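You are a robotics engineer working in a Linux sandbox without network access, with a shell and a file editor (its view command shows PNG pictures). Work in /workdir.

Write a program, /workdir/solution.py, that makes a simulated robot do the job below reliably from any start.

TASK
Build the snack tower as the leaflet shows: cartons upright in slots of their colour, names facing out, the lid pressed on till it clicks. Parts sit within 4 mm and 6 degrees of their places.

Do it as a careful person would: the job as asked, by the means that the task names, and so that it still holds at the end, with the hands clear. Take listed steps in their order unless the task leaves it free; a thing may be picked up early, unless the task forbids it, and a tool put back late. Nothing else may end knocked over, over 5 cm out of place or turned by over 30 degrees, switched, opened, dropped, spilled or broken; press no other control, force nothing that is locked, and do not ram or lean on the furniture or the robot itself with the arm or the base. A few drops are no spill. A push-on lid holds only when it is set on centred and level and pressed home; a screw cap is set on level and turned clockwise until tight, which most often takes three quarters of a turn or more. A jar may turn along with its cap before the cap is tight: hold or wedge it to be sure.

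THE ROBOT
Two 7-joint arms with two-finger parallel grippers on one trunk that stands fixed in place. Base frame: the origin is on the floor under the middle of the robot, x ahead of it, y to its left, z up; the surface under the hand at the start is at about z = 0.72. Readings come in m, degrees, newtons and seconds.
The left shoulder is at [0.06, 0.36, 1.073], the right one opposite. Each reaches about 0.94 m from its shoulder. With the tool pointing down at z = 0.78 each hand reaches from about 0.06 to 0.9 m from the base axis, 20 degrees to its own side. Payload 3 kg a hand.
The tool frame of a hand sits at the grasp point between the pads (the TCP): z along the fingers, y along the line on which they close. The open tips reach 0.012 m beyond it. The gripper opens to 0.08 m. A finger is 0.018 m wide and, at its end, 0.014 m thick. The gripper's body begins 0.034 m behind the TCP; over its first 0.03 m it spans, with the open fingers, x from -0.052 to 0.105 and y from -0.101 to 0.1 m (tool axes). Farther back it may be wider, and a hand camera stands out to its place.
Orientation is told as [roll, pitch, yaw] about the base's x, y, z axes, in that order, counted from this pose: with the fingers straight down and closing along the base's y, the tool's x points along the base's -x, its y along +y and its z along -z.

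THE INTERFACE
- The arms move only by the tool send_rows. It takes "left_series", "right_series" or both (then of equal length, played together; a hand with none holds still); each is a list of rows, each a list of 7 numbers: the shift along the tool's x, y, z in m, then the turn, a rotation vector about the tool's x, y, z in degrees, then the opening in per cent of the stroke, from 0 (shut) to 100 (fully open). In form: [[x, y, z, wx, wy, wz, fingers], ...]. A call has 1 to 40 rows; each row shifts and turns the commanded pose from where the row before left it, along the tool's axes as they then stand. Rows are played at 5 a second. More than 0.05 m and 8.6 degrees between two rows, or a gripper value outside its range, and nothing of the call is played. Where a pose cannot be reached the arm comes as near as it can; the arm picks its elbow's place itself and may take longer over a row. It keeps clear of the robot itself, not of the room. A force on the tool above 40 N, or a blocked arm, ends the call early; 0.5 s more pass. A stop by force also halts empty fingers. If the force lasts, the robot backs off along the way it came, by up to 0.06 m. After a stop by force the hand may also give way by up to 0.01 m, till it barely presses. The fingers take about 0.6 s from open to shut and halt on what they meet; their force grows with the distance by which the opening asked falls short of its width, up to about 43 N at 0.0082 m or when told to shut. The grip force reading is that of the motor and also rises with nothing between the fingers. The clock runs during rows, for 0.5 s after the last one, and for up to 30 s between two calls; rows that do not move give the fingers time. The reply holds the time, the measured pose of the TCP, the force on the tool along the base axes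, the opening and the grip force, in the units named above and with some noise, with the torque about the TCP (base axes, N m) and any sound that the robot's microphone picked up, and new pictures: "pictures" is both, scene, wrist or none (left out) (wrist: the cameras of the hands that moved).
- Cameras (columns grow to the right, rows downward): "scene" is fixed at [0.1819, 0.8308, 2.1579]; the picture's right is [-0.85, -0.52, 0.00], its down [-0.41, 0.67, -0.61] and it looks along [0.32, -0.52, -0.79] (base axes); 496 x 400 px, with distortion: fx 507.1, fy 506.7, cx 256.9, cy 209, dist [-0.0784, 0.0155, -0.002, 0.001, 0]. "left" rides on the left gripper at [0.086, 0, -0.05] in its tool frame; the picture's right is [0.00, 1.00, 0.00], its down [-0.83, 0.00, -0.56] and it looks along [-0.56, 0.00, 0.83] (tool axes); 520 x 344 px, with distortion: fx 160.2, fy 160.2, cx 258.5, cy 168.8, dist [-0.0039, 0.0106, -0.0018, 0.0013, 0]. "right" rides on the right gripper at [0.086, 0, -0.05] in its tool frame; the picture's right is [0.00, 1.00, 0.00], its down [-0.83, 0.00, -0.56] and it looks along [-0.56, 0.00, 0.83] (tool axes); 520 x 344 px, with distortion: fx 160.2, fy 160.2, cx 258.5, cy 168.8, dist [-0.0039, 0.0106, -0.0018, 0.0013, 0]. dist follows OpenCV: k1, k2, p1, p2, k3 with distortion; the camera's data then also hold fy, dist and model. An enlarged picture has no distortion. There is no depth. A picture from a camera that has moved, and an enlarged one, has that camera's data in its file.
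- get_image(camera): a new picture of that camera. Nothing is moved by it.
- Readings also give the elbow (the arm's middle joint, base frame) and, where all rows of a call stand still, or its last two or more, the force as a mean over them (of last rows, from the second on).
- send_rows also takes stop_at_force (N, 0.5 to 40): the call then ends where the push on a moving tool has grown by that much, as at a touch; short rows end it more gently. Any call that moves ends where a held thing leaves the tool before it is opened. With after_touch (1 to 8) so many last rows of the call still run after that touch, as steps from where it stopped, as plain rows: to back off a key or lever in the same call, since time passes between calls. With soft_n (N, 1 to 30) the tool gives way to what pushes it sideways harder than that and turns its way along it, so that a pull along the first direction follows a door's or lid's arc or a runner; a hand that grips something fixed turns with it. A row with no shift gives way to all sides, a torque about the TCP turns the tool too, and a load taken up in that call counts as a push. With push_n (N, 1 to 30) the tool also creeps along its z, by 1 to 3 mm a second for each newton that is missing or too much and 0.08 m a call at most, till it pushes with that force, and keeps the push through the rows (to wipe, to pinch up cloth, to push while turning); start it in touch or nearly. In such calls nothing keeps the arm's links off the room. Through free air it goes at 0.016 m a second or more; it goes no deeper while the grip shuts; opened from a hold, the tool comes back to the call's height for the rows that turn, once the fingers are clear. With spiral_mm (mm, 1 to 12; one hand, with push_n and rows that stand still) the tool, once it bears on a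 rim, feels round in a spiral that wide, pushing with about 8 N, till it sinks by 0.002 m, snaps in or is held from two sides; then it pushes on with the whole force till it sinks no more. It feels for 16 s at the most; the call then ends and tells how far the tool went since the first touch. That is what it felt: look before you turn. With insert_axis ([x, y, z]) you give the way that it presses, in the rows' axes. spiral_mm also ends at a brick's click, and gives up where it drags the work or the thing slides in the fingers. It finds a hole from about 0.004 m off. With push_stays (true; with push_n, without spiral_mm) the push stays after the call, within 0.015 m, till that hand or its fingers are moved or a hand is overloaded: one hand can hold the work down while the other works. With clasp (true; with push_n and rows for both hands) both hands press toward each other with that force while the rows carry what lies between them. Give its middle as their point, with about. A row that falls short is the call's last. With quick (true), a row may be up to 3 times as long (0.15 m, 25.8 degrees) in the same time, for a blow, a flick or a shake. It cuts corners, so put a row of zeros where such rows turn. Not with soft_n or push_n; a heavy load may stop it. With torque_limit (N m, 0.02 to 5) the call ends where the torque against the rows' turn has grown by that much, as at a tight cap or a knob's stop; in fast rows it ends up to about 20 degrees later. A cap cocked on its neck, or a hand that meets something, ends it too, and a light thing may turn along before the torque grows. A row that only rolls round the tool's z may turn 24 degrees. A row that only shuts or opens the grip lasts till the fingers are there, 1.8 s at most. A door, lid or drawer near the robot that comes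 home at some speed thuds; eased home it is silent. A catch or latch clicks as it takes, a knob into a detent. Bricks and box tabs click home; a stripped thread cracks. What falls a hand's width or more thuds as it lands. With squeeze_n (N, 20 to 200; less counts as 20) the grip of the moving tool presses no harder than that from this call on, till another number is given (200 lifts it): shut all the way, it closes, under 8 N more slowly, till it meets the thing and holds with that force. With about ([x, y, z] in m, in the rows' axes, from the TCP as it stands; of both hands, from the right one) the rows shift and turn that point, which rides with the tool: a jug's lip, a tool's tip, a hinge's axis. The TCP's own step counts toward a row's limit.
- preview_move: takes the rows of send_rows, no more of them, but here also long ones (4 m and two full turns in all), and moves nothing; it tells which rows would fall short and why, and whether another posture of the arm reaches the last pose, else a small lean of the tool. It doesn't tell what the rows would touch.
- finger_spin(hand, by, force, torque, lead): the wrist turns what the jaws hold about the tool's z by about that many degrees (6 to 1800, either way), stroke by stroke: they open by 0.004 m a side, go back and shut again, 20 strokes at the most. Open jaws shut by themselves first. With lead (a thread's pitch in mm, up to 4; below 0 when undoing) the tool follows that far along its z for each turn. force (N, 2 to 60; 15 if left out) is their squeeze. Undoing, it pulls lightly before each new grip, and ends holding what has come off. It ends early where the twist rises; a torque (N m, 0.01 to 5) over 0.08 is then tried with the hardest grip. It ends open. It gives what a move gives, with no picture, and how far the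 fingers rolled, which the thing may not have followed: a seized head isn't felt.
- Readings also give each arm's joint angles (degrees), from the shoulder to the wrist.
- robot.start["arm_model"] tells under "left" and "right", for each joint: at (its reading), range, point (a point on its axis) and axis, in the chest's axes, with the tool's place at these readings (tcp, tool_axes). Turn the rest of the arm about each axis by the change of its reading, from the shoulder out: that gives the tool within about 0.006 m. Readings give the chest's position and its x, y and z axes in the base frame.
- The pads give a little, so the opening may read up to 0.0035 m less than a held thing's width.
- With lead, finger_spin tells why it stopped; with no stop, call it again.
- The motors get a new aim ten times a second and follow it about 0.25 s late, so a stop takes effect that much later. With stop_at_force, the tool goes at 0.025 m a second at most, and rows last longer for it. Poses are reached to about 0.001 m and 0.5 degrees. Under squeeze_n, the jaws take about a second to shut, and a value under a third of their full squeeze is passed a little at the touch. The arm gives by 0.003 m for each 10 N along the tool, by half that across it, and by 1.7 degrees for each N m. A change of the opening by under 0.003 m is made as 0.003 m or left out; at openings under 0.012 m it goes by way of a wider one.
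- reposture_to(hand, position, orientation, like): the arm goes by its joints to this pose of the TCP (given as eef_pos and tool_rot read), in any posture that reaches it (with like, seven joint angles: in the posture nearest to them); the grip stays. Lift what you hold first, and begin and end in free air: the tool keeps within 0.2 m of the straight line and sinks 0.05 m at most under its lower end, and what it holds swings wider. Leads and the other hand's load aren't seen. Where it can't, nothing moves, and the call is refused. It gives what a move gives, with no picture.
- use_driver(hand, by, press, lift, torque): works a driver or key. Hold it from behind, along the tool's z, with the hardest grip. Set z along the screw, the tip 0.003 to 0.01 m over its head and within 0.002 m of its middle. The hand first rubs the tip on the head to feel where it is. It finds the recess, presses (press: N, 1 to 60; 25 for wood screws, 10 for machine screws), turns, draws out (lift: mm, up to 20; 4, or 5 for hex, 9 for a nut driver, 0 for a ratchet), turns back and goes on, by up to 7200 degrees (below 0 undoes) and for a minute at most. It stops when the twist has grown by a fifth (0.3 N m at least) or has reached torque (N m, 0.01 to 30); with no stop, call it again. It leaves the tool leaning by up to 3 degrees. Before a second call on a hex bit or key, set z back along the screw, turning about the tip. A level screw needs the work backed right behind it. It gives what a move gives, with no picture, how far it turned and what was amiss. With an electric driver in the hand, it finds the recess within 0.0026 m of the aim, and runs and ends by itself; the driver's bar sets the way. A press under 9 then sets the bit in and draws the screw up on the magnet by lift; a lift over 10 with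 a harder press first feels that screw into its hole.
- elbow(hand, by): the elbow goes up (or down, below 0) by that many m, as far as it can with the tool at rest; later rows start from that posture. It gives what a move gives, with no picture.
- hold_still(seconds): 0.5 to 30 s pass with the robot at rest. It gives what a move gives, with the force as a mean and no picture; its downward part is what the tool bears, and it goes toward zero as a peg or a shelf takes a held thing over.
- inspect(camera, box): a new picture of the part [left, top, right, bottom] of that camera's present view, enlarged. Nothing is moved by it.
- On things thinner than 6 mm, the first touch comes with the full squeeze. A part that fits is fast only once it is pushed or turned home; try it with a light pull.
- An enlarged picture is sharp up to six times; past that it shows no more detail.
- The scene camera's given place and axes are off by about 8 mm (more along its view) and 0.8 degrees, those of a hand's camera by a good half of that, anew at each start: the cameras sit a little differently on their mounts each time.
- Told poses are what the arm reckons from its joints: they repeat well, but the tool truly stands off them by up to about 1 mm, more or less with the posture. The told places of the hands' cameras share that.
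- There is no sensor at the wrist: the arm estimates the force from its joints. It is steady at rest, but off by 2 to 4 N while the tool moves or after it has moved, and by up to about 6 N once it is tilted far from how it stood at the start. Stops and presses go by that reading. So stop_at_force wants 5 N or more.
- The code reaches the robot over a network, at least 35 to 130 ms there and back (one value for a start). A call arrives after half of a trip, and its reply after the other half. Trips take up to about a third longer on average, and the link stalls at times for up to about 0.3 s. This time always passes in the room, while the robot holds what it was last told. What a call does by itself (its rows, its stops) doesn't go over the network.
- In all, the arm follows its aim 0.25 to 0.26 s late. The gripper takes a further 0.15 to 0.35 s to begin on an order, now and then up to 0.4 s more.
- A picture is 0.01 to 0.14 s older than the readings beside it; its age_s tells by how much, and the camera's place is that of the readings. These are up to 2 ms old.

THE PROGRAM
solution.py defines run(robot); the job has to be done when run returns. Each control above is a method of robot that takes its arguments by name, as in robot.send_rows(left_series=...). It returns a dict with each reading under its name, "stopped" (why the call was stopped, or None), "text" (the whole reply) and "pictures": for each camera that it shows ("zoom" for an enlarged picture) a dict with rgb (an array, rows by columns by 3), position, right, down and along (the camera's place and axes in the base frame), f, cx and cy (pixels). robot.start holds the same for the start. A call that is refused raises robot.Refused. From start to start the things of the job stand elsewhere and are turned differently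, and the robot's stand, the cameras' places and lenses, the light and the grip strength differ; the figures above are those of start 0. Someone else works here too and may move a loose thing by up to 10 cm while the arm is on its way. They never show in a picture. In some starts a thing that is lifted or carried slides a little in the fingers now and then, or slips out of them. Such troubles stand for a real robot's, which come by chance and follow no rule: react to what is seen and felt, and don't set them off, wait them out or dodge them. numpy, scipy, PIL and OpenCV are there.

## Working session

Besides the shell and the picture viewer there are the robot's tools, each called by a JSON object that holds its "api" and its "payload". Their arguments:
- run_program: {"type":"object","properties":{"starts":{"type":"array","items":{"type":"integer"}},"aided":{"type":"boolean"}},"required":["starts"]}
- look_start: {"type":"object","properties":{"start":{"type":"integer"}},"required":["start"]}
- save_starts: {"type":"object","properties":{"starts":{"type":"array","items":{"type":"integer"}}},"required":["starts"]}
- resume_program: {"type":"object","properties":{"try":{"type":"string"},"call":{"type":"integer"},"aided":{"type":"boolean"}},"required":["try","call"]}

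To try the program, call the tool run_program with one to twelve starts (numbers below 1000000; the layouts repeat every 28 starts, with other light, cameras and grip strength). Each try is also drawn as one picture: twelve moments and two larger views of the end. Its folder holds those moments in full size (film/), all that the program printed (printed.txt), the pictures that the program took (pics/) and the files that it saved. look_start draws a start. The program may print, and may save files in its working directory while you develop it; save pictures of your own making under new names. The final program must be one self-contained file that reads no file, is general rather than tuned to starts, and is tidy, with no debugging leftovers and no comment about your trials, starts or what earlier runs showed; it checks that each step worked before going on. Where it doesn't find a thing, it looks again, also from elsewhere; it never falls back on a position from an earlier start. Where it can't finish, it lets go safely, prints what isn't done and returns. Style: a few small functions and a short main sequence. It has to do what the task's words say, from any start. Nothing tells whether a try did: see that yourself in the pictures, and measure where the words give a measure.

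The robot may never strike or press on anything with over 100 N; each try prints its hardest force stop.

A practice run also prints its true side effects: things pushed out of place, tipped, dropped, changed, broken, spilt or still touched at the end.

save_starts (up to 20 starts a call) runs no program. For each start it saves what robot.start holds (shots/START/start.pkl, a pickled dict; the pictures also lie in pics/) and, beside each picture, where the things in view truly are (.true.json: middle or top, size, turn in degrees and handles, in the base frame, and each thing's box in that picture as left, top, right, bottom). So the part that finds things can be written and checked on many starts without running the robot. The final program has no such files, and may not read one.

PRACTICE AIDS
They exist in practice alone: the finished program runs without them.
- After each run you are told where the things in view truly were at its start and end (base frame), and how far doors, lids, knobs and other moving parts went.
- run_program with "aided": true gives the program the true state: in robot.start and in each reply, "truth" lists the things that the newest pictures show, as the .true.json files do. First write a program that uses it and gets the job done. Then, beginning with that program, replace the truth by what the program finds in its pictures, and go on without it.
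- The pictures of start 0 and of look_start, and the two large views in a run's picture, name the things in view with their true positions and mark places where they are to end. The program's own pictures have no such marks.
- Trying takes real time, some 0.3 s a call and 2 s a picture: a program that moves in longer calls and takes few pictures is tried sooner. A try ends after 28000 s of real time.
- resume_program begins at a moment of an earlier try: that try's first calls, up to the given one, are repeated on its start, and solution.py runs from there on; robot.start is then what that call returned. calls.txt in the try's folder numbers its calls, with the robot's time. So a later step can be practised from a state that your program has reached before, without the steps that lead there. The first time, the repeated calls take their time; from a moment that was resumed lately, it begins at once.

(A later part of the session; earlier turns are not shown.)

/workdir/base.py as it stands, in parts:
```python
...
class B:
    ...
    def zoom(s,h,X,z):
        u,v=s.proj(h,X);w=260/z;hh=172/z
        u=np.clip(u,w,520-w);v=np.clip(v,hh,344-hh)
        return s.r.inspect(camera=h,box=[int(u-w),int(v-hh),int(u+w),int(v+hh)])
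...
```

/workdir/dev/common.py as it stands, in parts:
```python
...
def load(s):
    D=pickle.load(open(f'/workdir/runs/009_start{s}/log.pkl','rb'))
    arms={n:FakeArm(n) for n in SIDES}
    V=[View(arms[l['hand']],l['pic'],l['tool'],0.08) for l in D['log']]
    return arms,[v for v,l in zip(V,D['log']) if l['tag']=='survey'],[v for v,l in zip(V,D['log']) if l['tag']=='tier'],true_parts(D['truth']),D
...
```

{"api": "run_program", "payload": {"starts": [189,190,191,192,193,280,281,282,283,284,285,286]}}

```text
start 189: the program ran to its end; ended at 559 s after 295 calls; force stops 0; side effects: none; picture: runs/059_start189/film.png
truly, at the start (base frame, m): large round tier middle [0.796, -0.07, 0.731], turned -90.0 degrees; yellow wafer carton middle [0.597, 0.003, 0.764], turned -164.0 degrees; green cracker carton middle [0.646, 0.182, 0.764], turned 167.0 degrees; yellow wafer carton middle [0.801, 0.087, 0.764], turned 24.0 degrees; green cracker carton middle [0.569, 0.141, 0.764], turned 75.0 degrees; yellow wafer carton middle [0.742, 0.151, 0.764], turned 120.0 degrees; green cracker carton middle [0.563, -0.116, 0.764], turned 124.0 degrees; gold square column middle [0.597, 0.071, 0.771], turned 138.0 degrees; small round tier middle [0.825, -0.268, 0.762], turned -22.0 degrees; purple sweet carton middle [0.718, -0.34, 0.755], turned 96.0 degrees; purple sweet carton middle [0.632, -0.372, 0.755], turned 137.0 degrees; purple sweet carton middle [0.564, -0.293, 0.755], turned 42.0 degrees; purple sweet carton middle [0.593, -0.178, 0.755], turned -103.0 degrees; pink thank-you topper middle [0.676, -0.345, 0.78], turned -90.0 degrees; round lid with gold knob middle [0.675, -0.22, 0.738], turned -90.0 degrees; banknote on a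 skewer middle [0.592, -0.545, 0.849], turned -90.0 degrees
truly, at the end (base frame, m): large round tier middle [0.738, -0.07, 0.731], turned -90.0 degrees; yellow wafer carton middle [0.779, -0.126, 0.77], turned 30.0 degrees; green cracker carton middle [0.713, -0.013, 0.77], turned -149.0 degrees; yellow wafer carton middle [0.682, -0.07, 0.77], turned -89.0 degrees; green cracker carton middle [0.713, -0.127, 0.77], turned -30.0 degrees; yellow wafer carton middle [0.778, -0.013, 0.77], turned 150.0 degrees; green cracker carton middle [0.811, -0.069, 0.77], turned 90.0 degrees; gold square column middle [0.746, -0.07, 0.777], turned 0.0 degrees; small round tier middle [0.746, -0.07, 0.858], turned 179.0 degrees; purple sweet carton middle [0.747, -0.031, 0.857], turned 179.0 degrees; purple sweet carton middle [0.784, -0.071, 0.857], turned 90.0 degrees; purple sweet carton middle [0.707, -0.07, 0.857], turned -91.0 degrees; purple sweet carton middle [0.746, -0.11, 0.857], turned -1.0 degrees; pink thank-you topper middle [0.745, -0.071, 0.96], turned -91.0 degrees; round lid with gold knob middle [0.746, -0.07, 0.912], turned 178.0 degrees; banknote on a skewer middle [0.592, -0.545, 0.849], turned -90.0 degrees
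The tower is built.

start 190: the program ran to its end; ended at 570 s after 287 calls; force stops 0; side effects: none; picture: runs/059_start190/film.png
truly, at the start (base frame, m): large round tier middle [0.696, 0.03, 0.731], turned -90.0 degrees; yellow wafer carton middle [0.47, -0.061, 0.764], turned 114.0 degrees; green cracker carton middle [0.498, 0.153, 0.764], turned 75.0 degrees; yellow wafer carton middle [0.684, 0.171, 0.764], turned 170.0 degrees; green cracker carton middle [0.532, 0.008, 0.764], turned -31.0 degrees; yellow wafer carton middle [0.683, 0.282, 0.764], turned -114.0 degrees; green cracker carton middle [0.435, 0.076, 0.764], turned -65.0 degrees; gold square column middle [0.538, 0.216, 0.771], turned 84.0 degrees; small round tier middle [0.725, -0.238, 0.762], turned -95.0 degrees; purple sweet carton middle [0.455, -0.218, 0.755], turned 153.0 degrees; purple sweet carton middle [0.712, -0.139, 0.755], turned -16.0 degrees; purple sweet carton middle [0.555, 0.071, 0.755], turned -119.0 degrees; purple sweet carton middle [0.459, -0.282, 0.755], turned -71.0 degrees; pink thank-you topper middle [0.576, -0.245, 0.78], turned -90.0 degrees; round lid with gold knob middle [0.575, -0.12, 0.738], turned -90.0 degrees; banknote on a skewer middle [0.552, -0.4, 0.849], turned -90.0 degrees
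truly, at the end (base frame, m): large round tier middle [0.696, 0.03, 0.731], turned -90.0 degrees; yellow wafer carton middle [0.737, -0.026, 0.77], turned 30.0 degrees; green cracker carton middle [0.672, -0.026, 0.77], turned -30.0 degrees; yellow wafer carton middle [0.737, 0.086, 0.77], turned 150.0 degrees; green cracker carton middle [0.77, 0.031, 0.77], turned 90.0 degrees; yellow wafer carton middle [0.64, 0.031, 0.77], turned -90.0 degrees; green cracker carton middle [0.673, 0.086, 0.77], turned -150.0 degrees; gold square column middle [0.705, 0.03, 0.777], turned 89.0 degrees; small round tier middle [0.705, 0.03, 0.858], turned 87.0 degrees; purple sweet carton middle [0.666, 0.032, 0.857], turned -93.0 degrees; purple sweet carton middle [0.704, -0.009, 0.857], turned -3.0 degrees; purple sweet carton middle [0.707, 0.069, 0.857], turned 177.0 degrees; purple sweet carton middle [0.745, 0.028, 0.857], turned 87.0 degrees; pink thank-you topper middle [0.705, 0.03, 0.96], turned -88.0 degrees; round lid with gold knob middle [0.705, 0.03, 0.912], turned 175.0 degrees; banknote on a skewer middle [0.492, -0.445, 0.849], turned -90.0 degrees
The tower is built.

start 191: the program ran to its end; ended at 789 s after 397 calls; force stops 0; side effects: none; picture: runs/059_start191/film.png
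truly, at the start (base frame, m): large round tier middle [0.795, 0.05, 0.731], turned -90.0 degrees; yellow wafer carton middle [0.744, 0.186, 0.764], turned 179.0 degrees; green cracker carton middle [0.788, 0.231, 0.764], turned -174.0 degrees; yellow wafer carton middle [0.589, 0.037, 0.764], turned 141.0 degrees; green cracker carton middle [0.766, 0.292, 0.764], turned 148.0 degrees; yellow wafer carton middle [0.673, 0.187, 0.764], turned -40.0 degrees; green cracker carton middle [0.575, 0.29, 0.764], turned 79.0 degrees; gold square column middle [0.685, 0.254, 0.771], turned -175.0 degrees; small round tier middle [0.821, -0.181, 0.762], turned -82.0 degrees; purple sweet carton middle [0.65, 0.037, 0.755], turned 93.0 degrees; purple sweet carton middle [0.597, -0.322, 0.755], turned 170.0 degrees; purple sweet carton middle [0.845, -0.326, 0.755], turned -44.0 degrees; purple sweet carton middle [0.579, -0.031, 0.755], turned 177.0 degrees; pink thank-you topper middle [0.676, -0.245, 0.78], turned -90.0 degrees; round lid with gold knob middle [0.677, -0.121, 0.738], turned -92.0 degrees; banknote on a skewer middle [0.652, -0.4, 0.849], turned -90.0 degrees
truly, at the end (base frame, m): large round tier middle [0.766, 0.054, 0.731], turned -126.0 degrees; yellow wafer carton middle [0.722, 0.086, 0.77], turned -126.0 degrees; green cracker carton middle [0.713, 0.022, 0.77], turned -66.0 degrees; yellow wafer carton middle [0.832, 0.075, 0.77], turned 114.0 degrees; green cracker carton middle [0.779, 0.112, 0.77], turned 174.0 degrees; yellow wafer carton middle [0.766, -0.016, 0.77], turned -6.0 degrees; green cracker carton middle [0.826, 0.01, 0.77], turned 56.0 degrees; gold square column middle [0.773, 0.049, 0.777], turned -36.0 degrees; small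 round tier middle [0.773, 0.049, 0.858], turned -126.0 degrees; purple sweet carton middle [0.751, 0.018, 0.857], turned -36.0 degrees; purple sweet carton middle [0.742, 0.072, 0.857], turned -126.0 degrees; purple sweet carton middle [0.805, 0.027, 0.857], turned 54.0 degrees; purple sweet carton middle [0.796, 0.081, 0.857], turned 144.0 degrees; pink thank-you topper middle [0.774, 0.048, 0.96], turned -126.0 degrees; round lid with gold knob middle [0.773, 0.049, 0.912], turned -84.0 degrees; banknote on a skewer middle [0.592, -0.445, 0.849], turned -90.0 degrees
Looking again: the column is not where it was
Looking again: the purple is not where it was
The tower is built.

start 192: the program ran to its end; ended at 580 s after 299 calls; force stops 0; side effects: none; picture: runs/059_start192/film.png
truly, at the start (base frame, m): large round tier middle [0.731, 0.056, 0.731], turned -88.0 degrees; yellow wafer carton middle [0.848, 0.196, 0.764], turned 140.0 degrees; green cracker carton middle [0.567, 0.008, 0.764], turned 79.0 degrees; yellow wafer carton middle [0.604, 0.249, 0.764], turned 21.0 degrees; green cracker carton middle [0.538, 0.203, 0.764], turned 95.0 degrees; yellow wafer carton middle [0.68, 0.287, 0.764], turned -56.0 degrees; green cracker carton middle [0.762, 0.253, 0.764], turned 110.0 degrees; gold square column middle [0.788, 0.325, 0.771], turned -156.0 degrees; small round tier middle [0.725, -0.261, 0.762], turned -8.0 degrees; purple sweet carton middle [0.791, -0.079, 0.755], turned -169.0 degrees; purple sweet carton middle [0.557, -0.192, 0.755], turned 28.0 degrees; purple sweet carton middle [0.546, 0.077, 0.755], turned 104.0 degrees; purple sweet carton middle [0.526, -0.338, 0.755], turned -26.0 degrees;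 pink thank-you topper middle [0.626, -0.246, 0.78], turned -90.0 degrees; round lid with gold knob middle [0.552, -0.102, 0.738], turned -93.0 degrees; banknote on a skewer middle [0.602, -0.4, 0.849], turned -90.0 degrees
truly, at the end (base frame, m): large round tier middle [0.731, 0.056, 0.731], turned -88.0 degrees; yellow wafer carton middle [0.774, 0.002, 0.77], turned 32.0 degrees; green cracker carton middle [0.706, 0.112, 0.77], turned -148.0 degrees; yellow wafer carton middle [0.676, 0.055, 0.77], turned -88.0 degrees; green cracker carton middle [0.709, -0.001, 0.77], turned -27.0 degrees; yellow wafer carton middle [0.771, 0.114, 0.77], turned 152.0 degrees; green cracker carton middle [0.806, 0.058, 0.77], turned 92.0 degrees; gold square column middle [0.74, 0.056, 0.777], turned 92.0 degrees; small round tier middle [0.741, 0.056, 0.858], turned 90.0 degrees; purple sweet carton middle [0.702, 0.056, 0.857], turned -90.0 degrees; purple sweet carton middle [0.78, 0.056, 0.857], turned 90.0 degrees; purple sweet carton middle [0.74, 0.017, 0.857], turned 0.0 degrees; purple sweet carton middle [0.741, 0.095, 0.857], turned -180.0 degrees; pink thank-you topper middle [0.74, 0.055, 0.96], turned -90.0 degrees; round lid with gold knob middle [0.741, 0.056, 0.912], turned -142.0 degrees; banknote on a skewer middle [0.542, -0.445, 0.849], turned -90.0 degrees
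The tower is built.

start 193: the program ran to its end; ended at 1369 s after 610 calls; force stops 4, the hardest at 56 N; side effects: none; picture: runs/059_start193/film.png
truly, at the start (base frame, m): large round tier middle [0.675, 0.038, 0.731], turned -86.0 degrees; yellow wafer carton middle [0.725, 0.273, 0.764], turned -12.0 degrees; green cracker carton middle [0.511, 0.193, 0.764], turned 73.0 degrees; yellow wafer carton middle [0.676, 0.19, 0.764], turned -31.0 degrees; green cracker carton middle [0.51, 0.273, 0.764], turned -167.0 degrees; yellow wafer carton middle [0.429, 0.256, 0.764], turned -80.0 degrees; green cracker carton middle [0.596, 0.204, 0.764], turned 115.0 degrees; gold square column middle [0.477, 0.0, 0.771], turned 20.0 degrees; small round tier middle [0.664, -0.286, 0.762], turned -4.0 degrees; purple sweet carton middle [0.522, 0.12, 0.755], turned -26.0 degrees; purple sweet carton middle [0.497, 0.064, 0.755], turned -73.0 degrees; purple sweet carton middle [0.549, -0.319, 0.755], turned -34.0 degrees; purple sweet carton middle [0.466, -0.275, 0.755], turned -152.0 degrees; pink thank-you topper middle [0.576, -0.245, 0.78], turned -90.0 degrees; round lid with gold knob middle [0.524, -0.135, 0.738], turned -84.0 degrees; banknote on a skewer middle [0.552, -0.4, 0.849], turned -90.0 degrees
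truly, at the end (base frame, m): large round tier middle [0.675, 0.038, 0.731], turned -86.0 degrees; yellow wafer carton middle [0.719, -0.015, 0.77], turned 32.0 degrees; green cracker carton middle [0.655, -0.019, 0.77], turned -28.0 degrees; yellow wafer carton middle [0.712, 0.098, 0.77], turned 154.0 degrees; green cracker carton middle [0.648, 0.092, 0.77], turned -146.0 degrees; yellow wafer carton middle [0.619, 0.035, 0.77], turned -88.0 degrees; green cracker carton middle [0.749, 0.043, 0.77], turned 92.0 degrees; gold square column middle [0.684, 0.039, 0.777], turned 4.0 degrees; small round tier middle [0.684, 0.038, 0.858], turned -85.0 degrees; purple sweet carton middle [0.644, 0.036, 0.857], turned -85.0 degrees; purple sweet carton middle [0.687, -0.001, 0.857], turned 5.0 degrees; purple sweet carton middle [0.722, 0.042, 0.857], turned 95.0 degrees; pink thank-you topper middle [0.578, -0.225, 0.792], turned -96.0 degrees; round lid with gold knob middle [0.684, 0.038, 0.912], turned -130.0 degrees; banknote on a skewer middle [0.492, -0.445, 0.849], turned -90.0 degrees; banknote on a skewer middle [0.552, -0.4, 0.849], turned -90.0 degrees
Looking again: stopped in row 4 (right hand): the held thing left the tool; the commanded pose is now the measured one
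Looking again: the green is not where it was
Looking again: stopped in row 12 (right hand): the held thing left the tool; the commanded pose is now the measured one
Looking again: the purple is not where it was
Looking again: the purple is not where it was
Looking again: stopped in row 2 (left hand): the force on the tool passed its limit at 49 N (the readings are from after the stop); the commanded pose is now the measured one
Looking again: stopped in row 3 (left hand): the force on the tool passed its limit at 56 N (the readings are from after the stop); the commanded pose is now the measured one
Looking again: stopped in row 2 (left hand): the force on the tool passed its limit at 49 N (the readings are from after the stop); the commanded pose is now the measured one
Looking again: stopped in row 2 (left hand): the force on the tool passed its limit at 53 N (the readings are from after the stop); the commanded pose is now the measured one
Stopped: not found: topper
Not in place: topper

start 280: the program ran to its end; ended at 668 s after 340 calls; force stops 0; side effects: none; picture: runs/059_start280/film.png
truly, at the start (base frame, m): large round tier middle [0.796, -0.07, 0.731], turned -90.0 degrees; yellow wafer carton middle [0.611, -0.099, 0.764], turned -27.0 degrees; green cracker carton middle [0.803, 0.101, 0.764], turned 75.0 degrees; yellow wafer carton middle [0.573, 0.053, 0.764], turned 17.0 degrees; green cracker carton middle [0.697, 0.152, 0.764], turned -85.0 degrees; yellow wafer carton middle [0.58, 0.126, 0.764], turned 138.0 degrees; green cracker carton middle [0.889, 0.108, 0.764], turned 76.0 degrees; gold square column middle [0.624, -0.012, 0.771], turned 75.0 degrees; small round tier middle [0.835, -0.293, 0.762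], turned -76.0 degrees; purple sweet carton middle [0.598, 0.221, 0.755], turned 129.0 degrees; purple sweet carton middle [0.614, -0.374, 0.755], turned -19.0 degrees; purple sweet carton middle [0.57, -0.237, 0.755], turned -124.0 degrees; purple sweet carton middle [0.724, -0.35, 0.755], turned 150.0 degrees; pink thank-you topper middle [0.676, -0.345, 0.78], turned -90.0 degrees; round lid with gold knob middle [0.684, -0.234, 0.738], turned -94.0 degrees; banknote on a skewer middle [0.652, -0.5, 0.849], turned -90.0 degrees
truly, at the end (base frame, m): large round tier middle [0.753, -0.089, 0.731], turned -108.0 degrees; yellow wafer carton middle [0.699, -0.072, 0.77], turned -108.0 degrees; green cracker carton middle [0.747, -0.028, 0.77], turned -168.0 degrees; yellow wafer carton middle [0.776, -0.155, 0.77], turned 12.0 degrees; green cracker carton middle [0.713, -0.135, 0.77], turned -47.0 degrees; yellow wafer carton middle [0.809, -0.047, 0.77], turned 133.0 degrees; green cracker carton middle [0.823, -0.111, 0.77], turned 72.0 degrees; gold square column middle [0.762, -0.092, 0.777], turned -108.0 degrees; small round tier middle [0.761, -0.092, 0.858], turned 163.0 degrees; purple sweet carton middle [0.773, -0.055, 0.857], turned 163.0 degrees; purple sweet carton middle [0.724, -0.08, 0.857], turned -107.0 degrees; purple sweet carton middle [0.799, -0.104, 0.857], turned 73.0 degrees; purple sweet carton middle [0.749, -0.129, 0.857], turned -17.0 degrees; pink thank-you topper middle [0.763, -0.092, 0.96], turned -107.0 degrees; round lid with gold knob middle [0.761, -0.092, 0.912], turned 157.0 degrees; banknote on a skewer middle [0.592, -0.545, 0.849], turned -90.0 degrees
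Looking again: stopped in row 4 (right hand): the held thing left the tool; the commanded pose is now the measured one
The tower is built.

start 281: the program ran to its end; ended at 619 s after 330 calls; force stops 0; side effects: none; picture: runs/059_start281/film.png
truly, at the start (base frame, m): large round tier middle [0.796, -0.02, 0.731], turned -90.0 degrees; yellow wafer carton middle [0.667, 0.19, 0.764], turned 92.0 degrees; green cracker carton middle [0.838, 0.264, 0.764], turned -73.0 degrees; yellow wafer carton middle [0.784, 0.207, 0.764], turned -120.0 degrees; green cracker carton middle [0.737, 0.131, 0.764], turned 174.0 degrees; yellow wafer carton middle [0.719, 0.256, 0.764], turned -145.0 degrees; green cracker carton middle [0.601, 0.002, 0.764], turned -66.0 degrees; gold square column middle [0.897, 0.136, 0.771], turned 105.0 degrees; small round tier middle [0.827, -0.317, 0.762], turned -85.0 degrees; purple sweet carton middle [0.673, -0.389, 0.755], turned 166.0 degrees; purple sweet carton middle [0.732, -0.174, 0.755], turned 62.0 degrees; purple sweet carton middle [0.647, -0.084, 0.755], turned -34.0 degrees; purple sweet carton middle [0.599, -0.348, 0.755], turned -70.0 degrees; pink thank-you topper middle [0.676, -0.296, 0.78], turned -90.0 degrees; round lid with gold knob middle [0.629, -0.177, 0.738], turned -89.0 degrees; banknote on a skewer middle [0.652, -0.45, 0.849], turned -90.0 degrees
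truly, at the end (base frame, m): large round tier middle [0.726, 0.004, 0.731], turned -126.0 degrees; yellow wafer carton middle [0.726, -0.066, 0.77], turned -5.0 degrees; green cracker carton middle [0.673, -0.028, 0.77], turned -66.0 degrees; yellow wafer carton middle [0.792, 0.025, 0.77], turned 114.0 degrees; green cracker carton middle [0.74, 0.063, 0.77], turned 174.0 degrees; yellow wafer carton middle [0.681, 0.037, 0.77], turned -126.0 degrees; green cracker carton middle [0.785, -0.04, 0.77], turned 54.0 degrees; gold square column middle [0.733, -0.001, 0.777], turned -36.0 degrees; small round tier middle [0.734, -0.001, 0.858], turned 144.0 degrees; purple sweet carton middle [0.757, 0.03, 0.857], turned 144.0 degrees; purple sweet carton middle [0.702, 0.022, 0.857], turned -126.0 degrees; purple sweet carton middle [0.71, -0.033, 0.857], turned -36.0 degrees; purple sweet carton middle [0.765, -0.024, 0.857], turned 54.0 degrees; pink thank-you topper middle [0.733, -0.001, 0.96], turned -126.0 degrees; round lid with gold knob middle [0.734, -0.001, 0.912], turned 146.0 degrees; banknote on a skewer middle [0.592, -0.495, 0.849], turned -90.0 degrees
The tower is built.

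start 282: the program ran to its end; ended at 653 s after 332 calls; force stops 0; side effects: none; picture: runs/059_start282/film.png
truly, at the start (base frame, m): large round tier middle [0.746, 0.08, 0.731], turned -90.0 degrees; yellow wafer carton middle [0.691, 0.208, 0.764], turned -2.0 degrees; green cracker carton middle [0.531, 0.341, 0.764], turned 26.0 degrees; yellow wafer carton middle [0.607, 0.222, 0.764], turned -1.0 degrees; green cracker carton middle [0.572, 0.166, 0.764], turned 21.0 degrees; yellow wafer carton middle [0.784, 0.317, 0.764], turned 124.0 degrees; green cracker carton middle [0.627, 0.307, 0.764], turned -132.0 degrees; gold square column middle [0.828, 0.235, 0.771], turned -19.0 degrees; small round tier middle [0.77, -0.149, 0.762], turned -10.0 degrees; purple sweet carton middle [0.553, 0.022, 0.755], turned 14.0 degrees; purple sweet carton middle [0.789, -0.051, 0.755], turned 172.0 degrees; purple sweet carton middle [0.509, 0.1, 0.755], turned -175.0 degrees; purple sweet carton middle [0.611, -0.276, 0.755], turned -110.0 degrees; pink thank-you topper middle [0.626, -0.196, 0.78], turned -90.0 degrees; round lid with gold knob middle [0.597, -0.077, 0.738], turned -90.0 degrees; banknote on a skewer middle [0.602, -0.35, 0.849], turned -90.0 degrees
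truly, at the end (base frame, m): large round tier middle [0.746, 0.08, 0.731], turned -90.0 degrees; yellow wafer carton middle [0.787, 0.137, 0.77], turned 150.0 degrees; green cracker carton middle [0.82, 0.08, 0.77], turned 90.0 degrees; yellow wafer carton middle [0.69, 0.08, 0.77], turned -90.0 degrees; green cracker carton middle [0.722, 0.024, 0.77], turned -30.0 degrees; yellow wafer carton middle [0.788, 0.024, 0.77], turned 30.0 degrees; green cracker carton middle [0.723, 0.137, 0.77], turned -150.0 degrees; gold square column middle [0.755, 0.08, 0.777], turned 179.0 degrees; small round tier middle [0.755, 0.08, 0.858], turned -92.0 degrees; purple sweet carton middle [0.753, 0.041, 0.857], turned -2.0 degrees; purple sweet carton middle [0.716, 0.081, 0.857], turned -92.0 degrees; purple sweet carton middle [0.755, 0.119, 0.857], turned 178.0 degrees; purple sweet carton middle [0.794, 0.079, 0.857], turned 88.0 degrees; pink thank-you topper middle [0.756, 0.079, 0.96], turned -92.0 degrees; round lid with gold knob middle [0.755, 0.08, 0.912], turned -141.0 degrees; banknote on a skewer middle [0.542, -0.395, 0.849], turned -90.0 degrees
Looking again: stopped in row 4 (left hand): the held thing left the tool; the commanded pose is now the measured one
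The tower is built.

start 283: the program ran to its end; ended at 696 s after 379 calls; force stops 0; side effects: none; picture: runs/059_start283/film.png
truly, at the start (base frame, m): large round tier middle [0.755, -0.103, 0.731], turned -3.0 degrees; yellow wafer carton middle [0.577, 0.124, 0.764], turned -70.0 degrees; green cracker carton middle [0.649, 0.103, 0.764], turned 68.0 degrees; yellow wafer carton middle [0.802, 0.049, 0.764], turned -63.0 degrees; green cracker carton middle [0.583, 0.05, 0.764], turned 101.0 degrees; yellow wafer carton middle [0.599, -0.109, 0.764], turned 38.0 degrees; green cracker carton middle [0.894, 0.102, 0.764], turned 62.0 degrees; gold square column middle [0.609, -0.19, 0.771], turned -107.0 degrees; small round tier middle [0.79, -0.41, 0.762], turned 165.0 degrees; purple sweet carton middle [0.807, -0.241, 0.755], turned -22.0 degrees; purple sweet carton middle [0.741, -0.253, 0.755], turned -25.0 degrees; purple sweet carton middle [0.669, -0.428, 0.755], turned -46.0 degrees; purple sweet carton middle [0.809, -0.298, 0.755], turned -166.0 degrees; pink thank-you topper middle [0.626, -0.395, 0.78], turned -90.0 degrees; round lid with gold knob middle [0.607, -0.288, 0.738], turned -90.0 degrees; banknote on a skewer middle [0.602, -0.55, 0.849], turned -90.0 degrees
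truly, at the end (base frame, m): large round tier middle [0.755, -0.104, 0.731], turned -3.0 degrees; yellow wafer carton middle [0.752, -0.16, 0.77], turned -3.0 degrees; green cracker carton middle [0.81, -0.13, 0.77], turned 55.0 degrees; yellow wafer carton middle [0.702, -0.06, 0.77], turned -123.0 degrees; green cracker carton middle [0.759, -0.031, 0.77], turned 177.0 degrees; yellow wafer carton middle [0.814, -0.066, 0.77], turned 117.0 degrees; green cracker carton middle [0.697, -0.126, 0.77], turned -63.0 degrees; gold square column middle [0.756, -0.095, 0.777], turned 178.0 degrees; small round tier middle [0.755, -0.094, 0.858], turned 88.0 degrees; purple sweet carton middle [0.716, -0.093, 0.857], turned -92.0 degrees; purple sweet carton middle [0.754, -0.134, 0.857], turned -2.0 degrees; purple sweet carton middle [0.794, -0.095, 0.857], turned 88.0 degrees; purple sweet carton middle [0.757, -0.056, 0.857], turned 178.0 degrees; pink thank-you topper middle [0.756, -0.095, 0.96], turned -4.0 degrees; round lid with gold knob middle [0.755, -0.094, 0.912], turned -44.0 degrees; banknote on a skewer middle [0.542, -0.595, 0.849], turned -90.0 degrees
Looking again: the green is not where it was
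Looking again: stopped in row 4 (right hand): the held thing left the tool; the commanded pose is now the measured one
The tower is built.

start 284: the program ran to its end; ended at 590 s after 305 calls; force stops 0; side effects: none; picture: runs/059_start284/film.png
truly, at the start (base frame, m): large round tier middle [0.708, -0.035, 0.731], turned -91.0 degrees; yellow wafer carton middle [0.602, 0.165, 0.764], turned 45.0 degrees; green cracker carton middle [0.481, -0.162, 0.764], turned -50.0 degrees; yellow wafer carton middle [0.491, 0.225, 0.764], turned 22.0 degrees; green cracker carton middle [0.587, 0.091, 0.764], turned 175.0 degrees; yellow wafer carton middle [0.478, 0.121, 0.764], turned 83.0 degrees; green cracker carton middle [0.759, 0.113, 0.764], turned 47.0 degrees; gold square column middle [0.561, 0.019, 0.771], turned 69.0 degrees; small round tier middle [0.728, -0.294, 0.762], turned -70.0 degrees; purple sweet carton middle [0.487, -0.087, 0.755], turned 100.0 degrees; purple sweet carton middle [0.669, -0.426, 0.755], turned -13.0 degrees; purple sweet carton middle [0.48, -0.325, 0.755], turned -119.0 degrees; purple sweet carton middle [0.614, -0.299, 0.755], turned -76.0 degrees; pink thank-you topper middle [0.576, -0.345, 0.78], turned -90.0 degrees; round lid with gold knob middle [0.578, -0.205, 0.738], turned -91.0 degrees; banknote on a skewer middle [0.552, -0.5, 0.849], turned -90.0 degrees
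truly, at the end (base frame, m): large round tier middle [0.708, -0.036, 0.731], turned -91.0 degrees; yellow wafer carton middle [0.751, 0.019, 0.77], turned 149.0 degrees; green cracker carton middle [0.686, 0.021, 0.77], turned -151.0 degrees; yellow wafer carton middle [0.652, -0.034, 0.77], turned -91.0 degrees; green cracker carton middle [0.782, -0.037, 0.77], turned 88.0 degrees; yellow wafer carton middle [0.748, -0.093, 0.77], turned 29.0 degrees; green cracker carton middle [0.683, -0.091, 0.77], turned -31.0 degrees; gold square column middle [0.717, -0.036, 0.777], turned 89.0 degrees; small round tier middle [0.717, -0.036, 0.858], turned 178.0 degrees; purple sweet carton middle [0.718, 0.003, 0.857], turned 178.0 degrees; purple sweet carton middle [0.715, -0.075, 0.857], turned -3.0 degrees; purple sweet carton middle [0.756, -0.038, 0.857], turned 88.0 degrees; purple sweet carton middle [0.678, -0.035, 0.857], turned -92.0 degrees; pink thank-you topper middle [0.717, -0.037, 0.96], turned -92.0 degrees; round lid with gold knob middle [0.717, -0.036, 0.912], turned 173.0 degrees; banknote on a skewer middle [0.492, -0.545, 0.849], turned -90.0 degrees
The tower is built.

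start 285: the program ran to its end; ended at 928 s after 438 calls; force stops 0; side effects: none; picture: runs/059_start285/film.png
truly, at the start (base frame, m): large round tier middle [0.696, -0.02, 0.731], turned -90.0 degrees; yellow wafer carton middle [0.531, 0.183, 0.764], turned -41.0 degrees; green cracker carton middle [0.47, 0.0, 0.764], turned 50.0 degrees; yellow wafer carton middle [0.778, 0.108, 0.764], turned -11.0 degrees; green cracker carton middle [0.737, 0.217, 0.764], turned -141.0 degrees; yellow wafer carton middle [0.494, 0.072, 0.764], turned 127.0 degrees; green cracker carton middle [0.555, -0.014, 0.764], turned -36.0 degrees; gold square column middle [0.667, 0.22, 0.771], turned 81.0 degrees; small round tier middle [0.699, -0.27, 0.762], turned -101.0 degrees; purple sweet carton middle [0.606, 0.11, 0.755], turned -43.0 degrees; purple sweet carton middle [0.746, -0.162, 0.755], turned 155.0 degrees; purple sweet carton middle [0.517, -0.263, 0.755], turned 8.0 degrees; purple sweet carton middle [0.519, -0.38, 0.755], turned 22.0 degrees; pink thank-you topper middle [0.576, -0.295, 0.78], turned -90.0 degrees; round lid with gold knob middle [0.519, -0.135, 0.738], turned 2.0 degrees; banknote on a skewer middle [0.672, -0.45, 0.849], turned -90.0 degrees
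truly, at the end (base frame, m): large round tier middle [0.696, -0.02, 0.731], turned -91.0 degrees; yellow wafer carton middle [0.737, 0.034, 0.77], turned 150.0 degrees; green cracker carton middle [0.671, -0.077, 0.77], turned -29.0 degrees; yellow wafer carton middle [0.639, -0.02, 0.77], turned -91.0 degrees; green cracker carton middle [0.769, -0.022, 0.77], turned 88.0 degrees; yellow wafer carton middle [0.736, -0.077, 0.77], turned 29.0 degrees; green cracker carton middle [0.673, 0.036, 0.77], turned -150.0 degrees; gold square column middle [0.704, -0.021, 0.777], turned 89.0 degrees; small round tier middle [0.704, -0.021, 0.858], turned 87.0 degrees; purple sweet carton middle [0.702, -0.06, 0.857], turned -3.0 degrees; purple sweet carton middle [0.665, -0.019, 0.857], turned -93.0 degrees; purple sweet carton middle [0.743, -0.022, 0.857], turned 88.0 degrees; purple sweet carton middle [0.706, 0.018, 0.857], turned 177.0 degrees; pink thank-you topper middle [0.703, -0.02, 0.96], turned -94.0 degrees; round lid with gold knob middle [0.704, -0.021, 0.912], turned -53.0 degrees; banknote on a skewer middle [0.492, -0.495, 0.849], turned -90.0 degrees
Looking again: stopped in row 5 (left hand): the held thing left the tool; the commanded pose is now the measured one
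Looking again: the green is not where it was
The tower is built.

start 286: the program ran to its end; ended at 626 s after 313 calls; force stops 0; side effects: none; picture: runs/059_start286/film.png
truly, at the start (base frame, m): large round tier middle [0.776, -0.003, 0.731], turned 90.0 degrees; yellow wafer carton middle [0.571, -0.143, 0.764], turned -21.0 degrees; green cracker carton middle [0.54, -0.219, 0.764], turned -86.0 degrees; yellow wafer carton middle [0.624, 0.007, 0.764], turned -142.0 degrees; green cracker carton middle [0.589, 0.16, 0.764], turned 72.0 degrees; yellow wafer carton middle [0.801, 0.17, 0.764], turned -26.0 degrees; green cracker carton middle [0.776, -0.154, 0.764], turned -157.0 degrees; gold square column middle [0.604, -0.062, 0.771], turned -96.0 degrees; small round tier middle [0.909, -0.42, 0.762], turned -165.0 degrees; purple sweet carton middle [0.715, -0.438, 0.755], turned 39.0 degrees; purple sweet carton middle [0.684, -0.159, 0.755], turned 106.0 degrees; purple sweet carton middle [0.623, -0.484, 0.755], turned 1.0 degrees; purple sweet carton middle [0.803, -0.248, 0.755], turned -133.0 degrees; pink thank-you topper middle [0.676, -0.396, 0.78], turned -90.0 degrees; round lid with gold knob middle [0.639, -0.265, 0.738], turned -102.0 degrees; banknote on a skewer middle [0.592, -0.595, 0.849], turned -90.0 degrees
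truly, at the end (base frame, m): large round tier middle [0.748, -0.043, 0.731], turned 91.0 degrees; yellow wafer carton middle [0.804, -0.043, 0.77], turned 91.0 degrees; green cracker carton middle [0.674, -0.044, 0.77], turned -89.0 degrees; yellow wafer carton middle [0.707, -0.099, 0.77], turned -29.0 degrees; green cracker carton middle [0.771, 0.014, 0.77], turned 151.0 degrees; yellow wafer carton middle [0.706, 0.013, 0.77], turned -148.0 degrees; green cracker carton middle [0.773, -0.1, 0.77], turned 32.0 degrees; gold square column middle [0.74, -0.043, 0.777], turned -89.0 degrees; small round tier middle [0.739, -0.043, 0.858], turned -179.0 degrees; purple sweet carton middle [0.74, -0.082, 0.857], turned 0.0 degrees; purple sweet carton middle [0.7, -0.044, 0.857], turned -88.0 degrees; purple sweet carton middle [0.739, -0.004, 0.857], turned -179.0 degrees; pink thank-you topper middle [0.739, -0.044, 0.96], turned 88.0 degrees; round lid with gold knob middle [0.739, -0.043, 0.912], turned -11.0 degrees; banknote on a skewer middle [0.592, -0.595, 0.849], turned -90.0 degrees; banknote on a skewer middle [0.652, -0.55, 0.849], turned -90.0 degrees
The tower is built.
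```

```bash
cd /workdir && wc -l runs/059_start193/calls.txt && cut -c1-220 runs/059_start193/calls.txt | sed -n 395,610p
```

```text
610 runs/059_start193/calls.txt
395 858.0 s inspect
396 860.5 s send_rows
397 860.6 s inspect
398 867.2 s send_rows
399 870.6 s send_rows
400 870.7 s inspect
401 873.5 s send_rows
402 873.5 s inspect
403 878.7 s send_rows
404 878.8 s inspect
405 881.6 s send_rows
406 881.6 s inspect
407 916.8 s send_rows
408 918.1 s elbow
409 919.1 s send_rows
410 919.1 s inspect
411 924.5 s send_rows
412 925.5 s elbow
413 926.5 s send_rows
414 926.5 s inspect
415 931.5 s send_rows
416 931.6 s inspect
417 936.6 s send_rows
418 936.6 s inspect
419 947.1 s send_rows
420 947.1 s inspect
421 949.2 s send_rows
422 951.8 s send_rows
423 953.4 s send_rows
424 958.2 s send_rows
425 958.3 s inspect
426 959.5 s send_rows
427 961.7 s send_rows
428 962.7 s send_rows
429 964.5 s send_rows
430 964.5 s inspect
431 967.8 s send_rows
432 970.2 s send_rows
433 970.3 s inspect
434 973.1 s send_rows
435 973.1 s inspect
436 978.3 s send_rows
437 978.4 s inspect
438 980.9 s send_rows
439 981.0 s inspect
440 987.6 s send_rows
441 991.0 s send_rows
442 991.0 s inspect
443 993.4 s send_rows
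444 994.6 s elbow
445 995.8 s send_rows
446 995.8 s inspect
447 1001.0 s send_rows
448 1002.4 s elbow
449 1003.4 s send_rows
450 1003.4 s inspect
451 1006.2 s send_rows
452 1006.3 s inspect
453 1042.9 s send_rows
454 1048.0 s send_rows
455 1048.1 s inspect
456 1056.6 s send_rows
457 1065.0 s send_rows
458 1065.1 s inspect
459 1067.8 s send_rows
460 1070.5 s send_rows
461 1072.3 s send_rows
462 1076.5 s send_rows
463 1078.3 s elbow
464 1079.3 s send_rows
465 1079.3 s inspect
466 1080.4 s send_rows
467 1082.5 s send_rows
468 1083.7 s send_rows
469 1085.5 s send_rows
470 1085.6 s inspect
471 1093.6 s send_rows
472 1098.8 s send_rows
473 1098.8 s inspect
474 1104.1 s send_rows
475 1111.8 s send_rows
476 1112.9 s elbow
477 1113.9 s send_rows
478 1113.9 s inspect
479 1115.1 s send_rows
480 1117.8 s send_rows
481 1119.4 s send_rows
482 1126.8 s send_rows
483 1126.8 s inspect
484 1127.9 s send_rows
485 1130.7 s send_rows
486 1130.7 s inspect
487 1132.2 s send_rows
488 1134.7 s send_rows
489 1135.8 s send_rows
490 1137.7 s send_rows
491 1138.4 s send_rows
492 1138.6 s inspect
493 1145.3 s send_rows
494 1146.4 s elbow
495 1147.3 s send_rows
496 1154.9 s send_rows
497 1155.9 s elbow
498 1156.9 s send_rows
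499 1157.0 s inspect
500 1158.0 s send_rows
501 1160.7 s send_rows
502 1161.9 s send_rows
503 1166.6 s send_rows
504 1166.7 s inspect
505 1168.3 s send_rows
506 1170.0 s send_rows
507 1170.1 s inspect
508 1171.5 s send_rows
509 1173.1 s send_rows
510 1174.1 s send_rows
511 1175.0 s send_rows
512 1176.0 s send_rows
513 1177.0 s send_rows
514 1178.0 s send_rows
515 1179.9 s send_rows
516 1181.7 s send_rows
517 1182.5 s send_rows
518 1183.5 s elbow
519 1184.5 s send_rows
520 1184.6 s inspect
521 1189.0 s send_rows
522 1189.1 s inspect
523 1191.1 s send_rows
524 1191.1 s inspect
525 1193.1 s send_rows
526 1194.2 s send_rows
527 1196.7 s send_rows
528 1197.9 s send_rows
529 1198.9 s send_rows
530 1200.1 s send_rows
531 1201.2 s send_rows
532 1202.4 s send_rows
533 1203.3 s send_rows
534 1204.5 s send_rows
535 1205.4 s send_rows
536 1206.6 s send_rows
537 1208.0 s send_rows
538 1208.1 s inspect
539 1209.1 s send_rows
540 1210.4 s send_rows
541 1211.6 s send_rows
542 1213.2 s send_rows
543 1214.9 s send_rows
544 1215.0 s inspect
545 1216.8 s send_rows
546 1221.8 s send_rows
547 1221.9 s inspect
548 1224.2 s send_rows
549 1224.3 s inspect
550 1229.7 s send_rows
551 1229.7 s inspect
552 1232.1 s send_rows
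553 1232.2 s inspect
554 1238.8 s send_rows
555 1242.2 s send_rows
556 1242.3 s inspect
557 1245.1 s send_rows
558 1245.1 s inspect
559 1250.3 s send_rows
560 1250.4 s inspect
561 1253.2 s send_rows
562 1253.2 s inspect
563 1264.5 s send_rows
564 1264.6 s inspect
565 1267.0 s send_rows
566 1267.0 s inspect
567 1272.4 s send_rows
568 1273.5 s elbow
569 1274.5 s send_rows
570 1274.6 s inspect
571 1276.9 s send_rows
572 1277.0 s inspect
573 1283.6 s send_rows
574 1286.4 s send_rows
575 1286.5 s inspect
576 1288.8 s send_rows
577 1288.9 s inspect
578 1293.7 s send_rows
579 1295.1 s elbow
580 1296.0 s send_rows
581 1296.1 s inspect
582 1298.5 s send_rows
583 1298.6 s inspect
584 1313.5 s send_rows
585 1313.6 s inspect
586 1316.0 s send_rows
587 1316.0 s inspect
588 1321.2 s send_rows
589 1322.8 s elbow
590 1323.8 s send_rows
591 1323.9 s inspect
592 1326.3 s send_rows
593 1326.3 s inspect
594 1332.7 s send_rows
595 1336.5 s send_rows
596 1337.6 s elbow
597 1338.6 s send_rows
598 1338.7 s inspect
599 1341.0 s send_rows
600 1342.2 s elbow
601 1343.2 s send_rows
602 1343.3 s inspect
603 1348.2 s send_rows
604 1349.5 s elbow
605 1350.5 s send_rows
606 1350.5 s inspect
607 1352.9 s send_rows
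608 1353.0 s inspect
609 1362.6 s send_rows
610 1369.2 s send_rows
```

View /workdir/runs/059_start193/film.png

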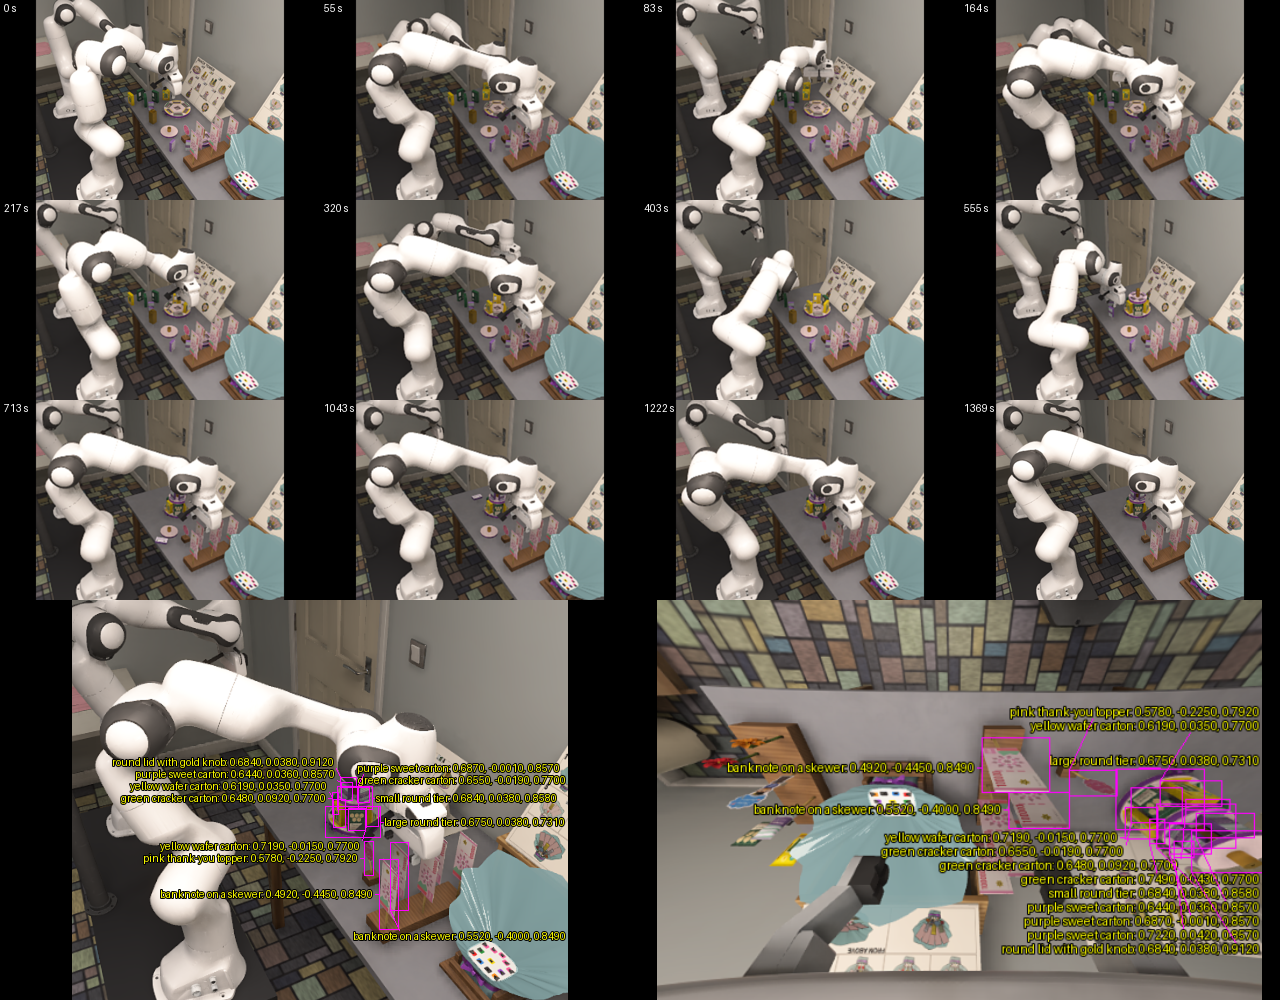

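```bash
cd /workdir && cat dev/sheet.py; python3 - <<'E'
import glob,json
calls=[l.split() for l in open('runs/059_start193/calls.txt')]
ins=[c[0] for c in calls if c[-1]=='inspect']
fs=sorted(glob.glob('runs/059_start193/pics/*zoom.png'))
print(len(ins),len(fs))
for i,(c,f) in enumerate(zip(ins,fs)):
    if 495<=int(c)<=552:
        j=json.load(open(f[:-3]+'json'));print(i,c,f[-12:],j['position'],j['right'],j['along'])
E
```

```text
import sys,glob,cv2,json,numpy as np
run=sys.argv[1];a,b=int(sys.argv[2]),int(sys.argv[3]);n=int(sys.argv[4]) if len(sys.argv)>4 else 6
fs=sorted(glob.glob(f'/workdir/runs/{run}/pics/*zoom.png'));w=1600//n;h=w*2//3
ims=[]
for i in range(a,min(b,len(fs))):
    im=cv2.resize(cv2.imread(fs[i]),(w,h),interpolation=cv2.INTER_AREA);p=json.load(open(fs[i][:-3]+'json'))['position']
    cv2.putText(im,'%d %.2f %.2f %.2f'%(i,*p),(3,14),0,.45,(0,255,255),1);ims.append(im)
while len(ims)%n: ims.append(ims[0]*0)
cv2.imwrite('/workdir/o.png',np.vstack([np.hstack(ims[i:i+n]) for i in range(0,len(ims),n)]));print(len(fs))
169 169
137 499 547_zoom.png [0.559, -0.0557, 0.8471] [0.911, -0.4125, 0.0021] [-0.2287, -0.5092, -0.8297]
138 504 552_zoom.png [0.7191, 0.1464, 1.0172] [0.3552, -0.9348, -0.0004] [-0.5223, -0.1981, -0.8294]
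139 507 555_zoom.png [0.761, 0.0687, 0.9998] [0.3398, -0.9403, 0.0171] [-0.4889, -0.1922, -0.851]
140 520 568_zoom.png [0.7615, 0.0708, 1.0106] [0.3454, -0.9382, 0.0222] [-0.5101, -0.2075, -0.8347]
141 522 570_zoom.png [0.5721, -0.1578, 0.9125] [0.9992, -0.0231, 0.0319] [0.0136, -0.5588, -0.8292]
142 524 572_zoom.png [0.5277, -0.1563, 0.912] [0.9992, -0.0232, 0.0321] [0.0136, -0.5589, -0.829]
143 538 586_zoom.png [0.5693, -0.1553, 0.8992] [0.9997, 0.0051, 0.0241] [0.0228, -0.5613, -0.8273]
144 544 592_zoom.png [0.5747, -0.1548, 0.9569] [1.0, 0.0048, -0.0076] [-0.0036, -0.5632, -0.8263]
145 547 596_zoom.png [0.4345, 0.2798, 1.0925] [-0.0004, 1.0, -0.0042] [0.5624, -0.0032, -0.8268]
146 549 598_zoom.png [0.5147, 0.0591, 1.0932] [-0.0005, 1.0, -0.0012] [0.5616, -0.0008, -0.8274]
147 551 600_zoom.png [0.8229, 0.1228, 1.0919] [0.5017, -0.8651, 0.0008] [-0.4859, -0.2826, -0.8271]
```

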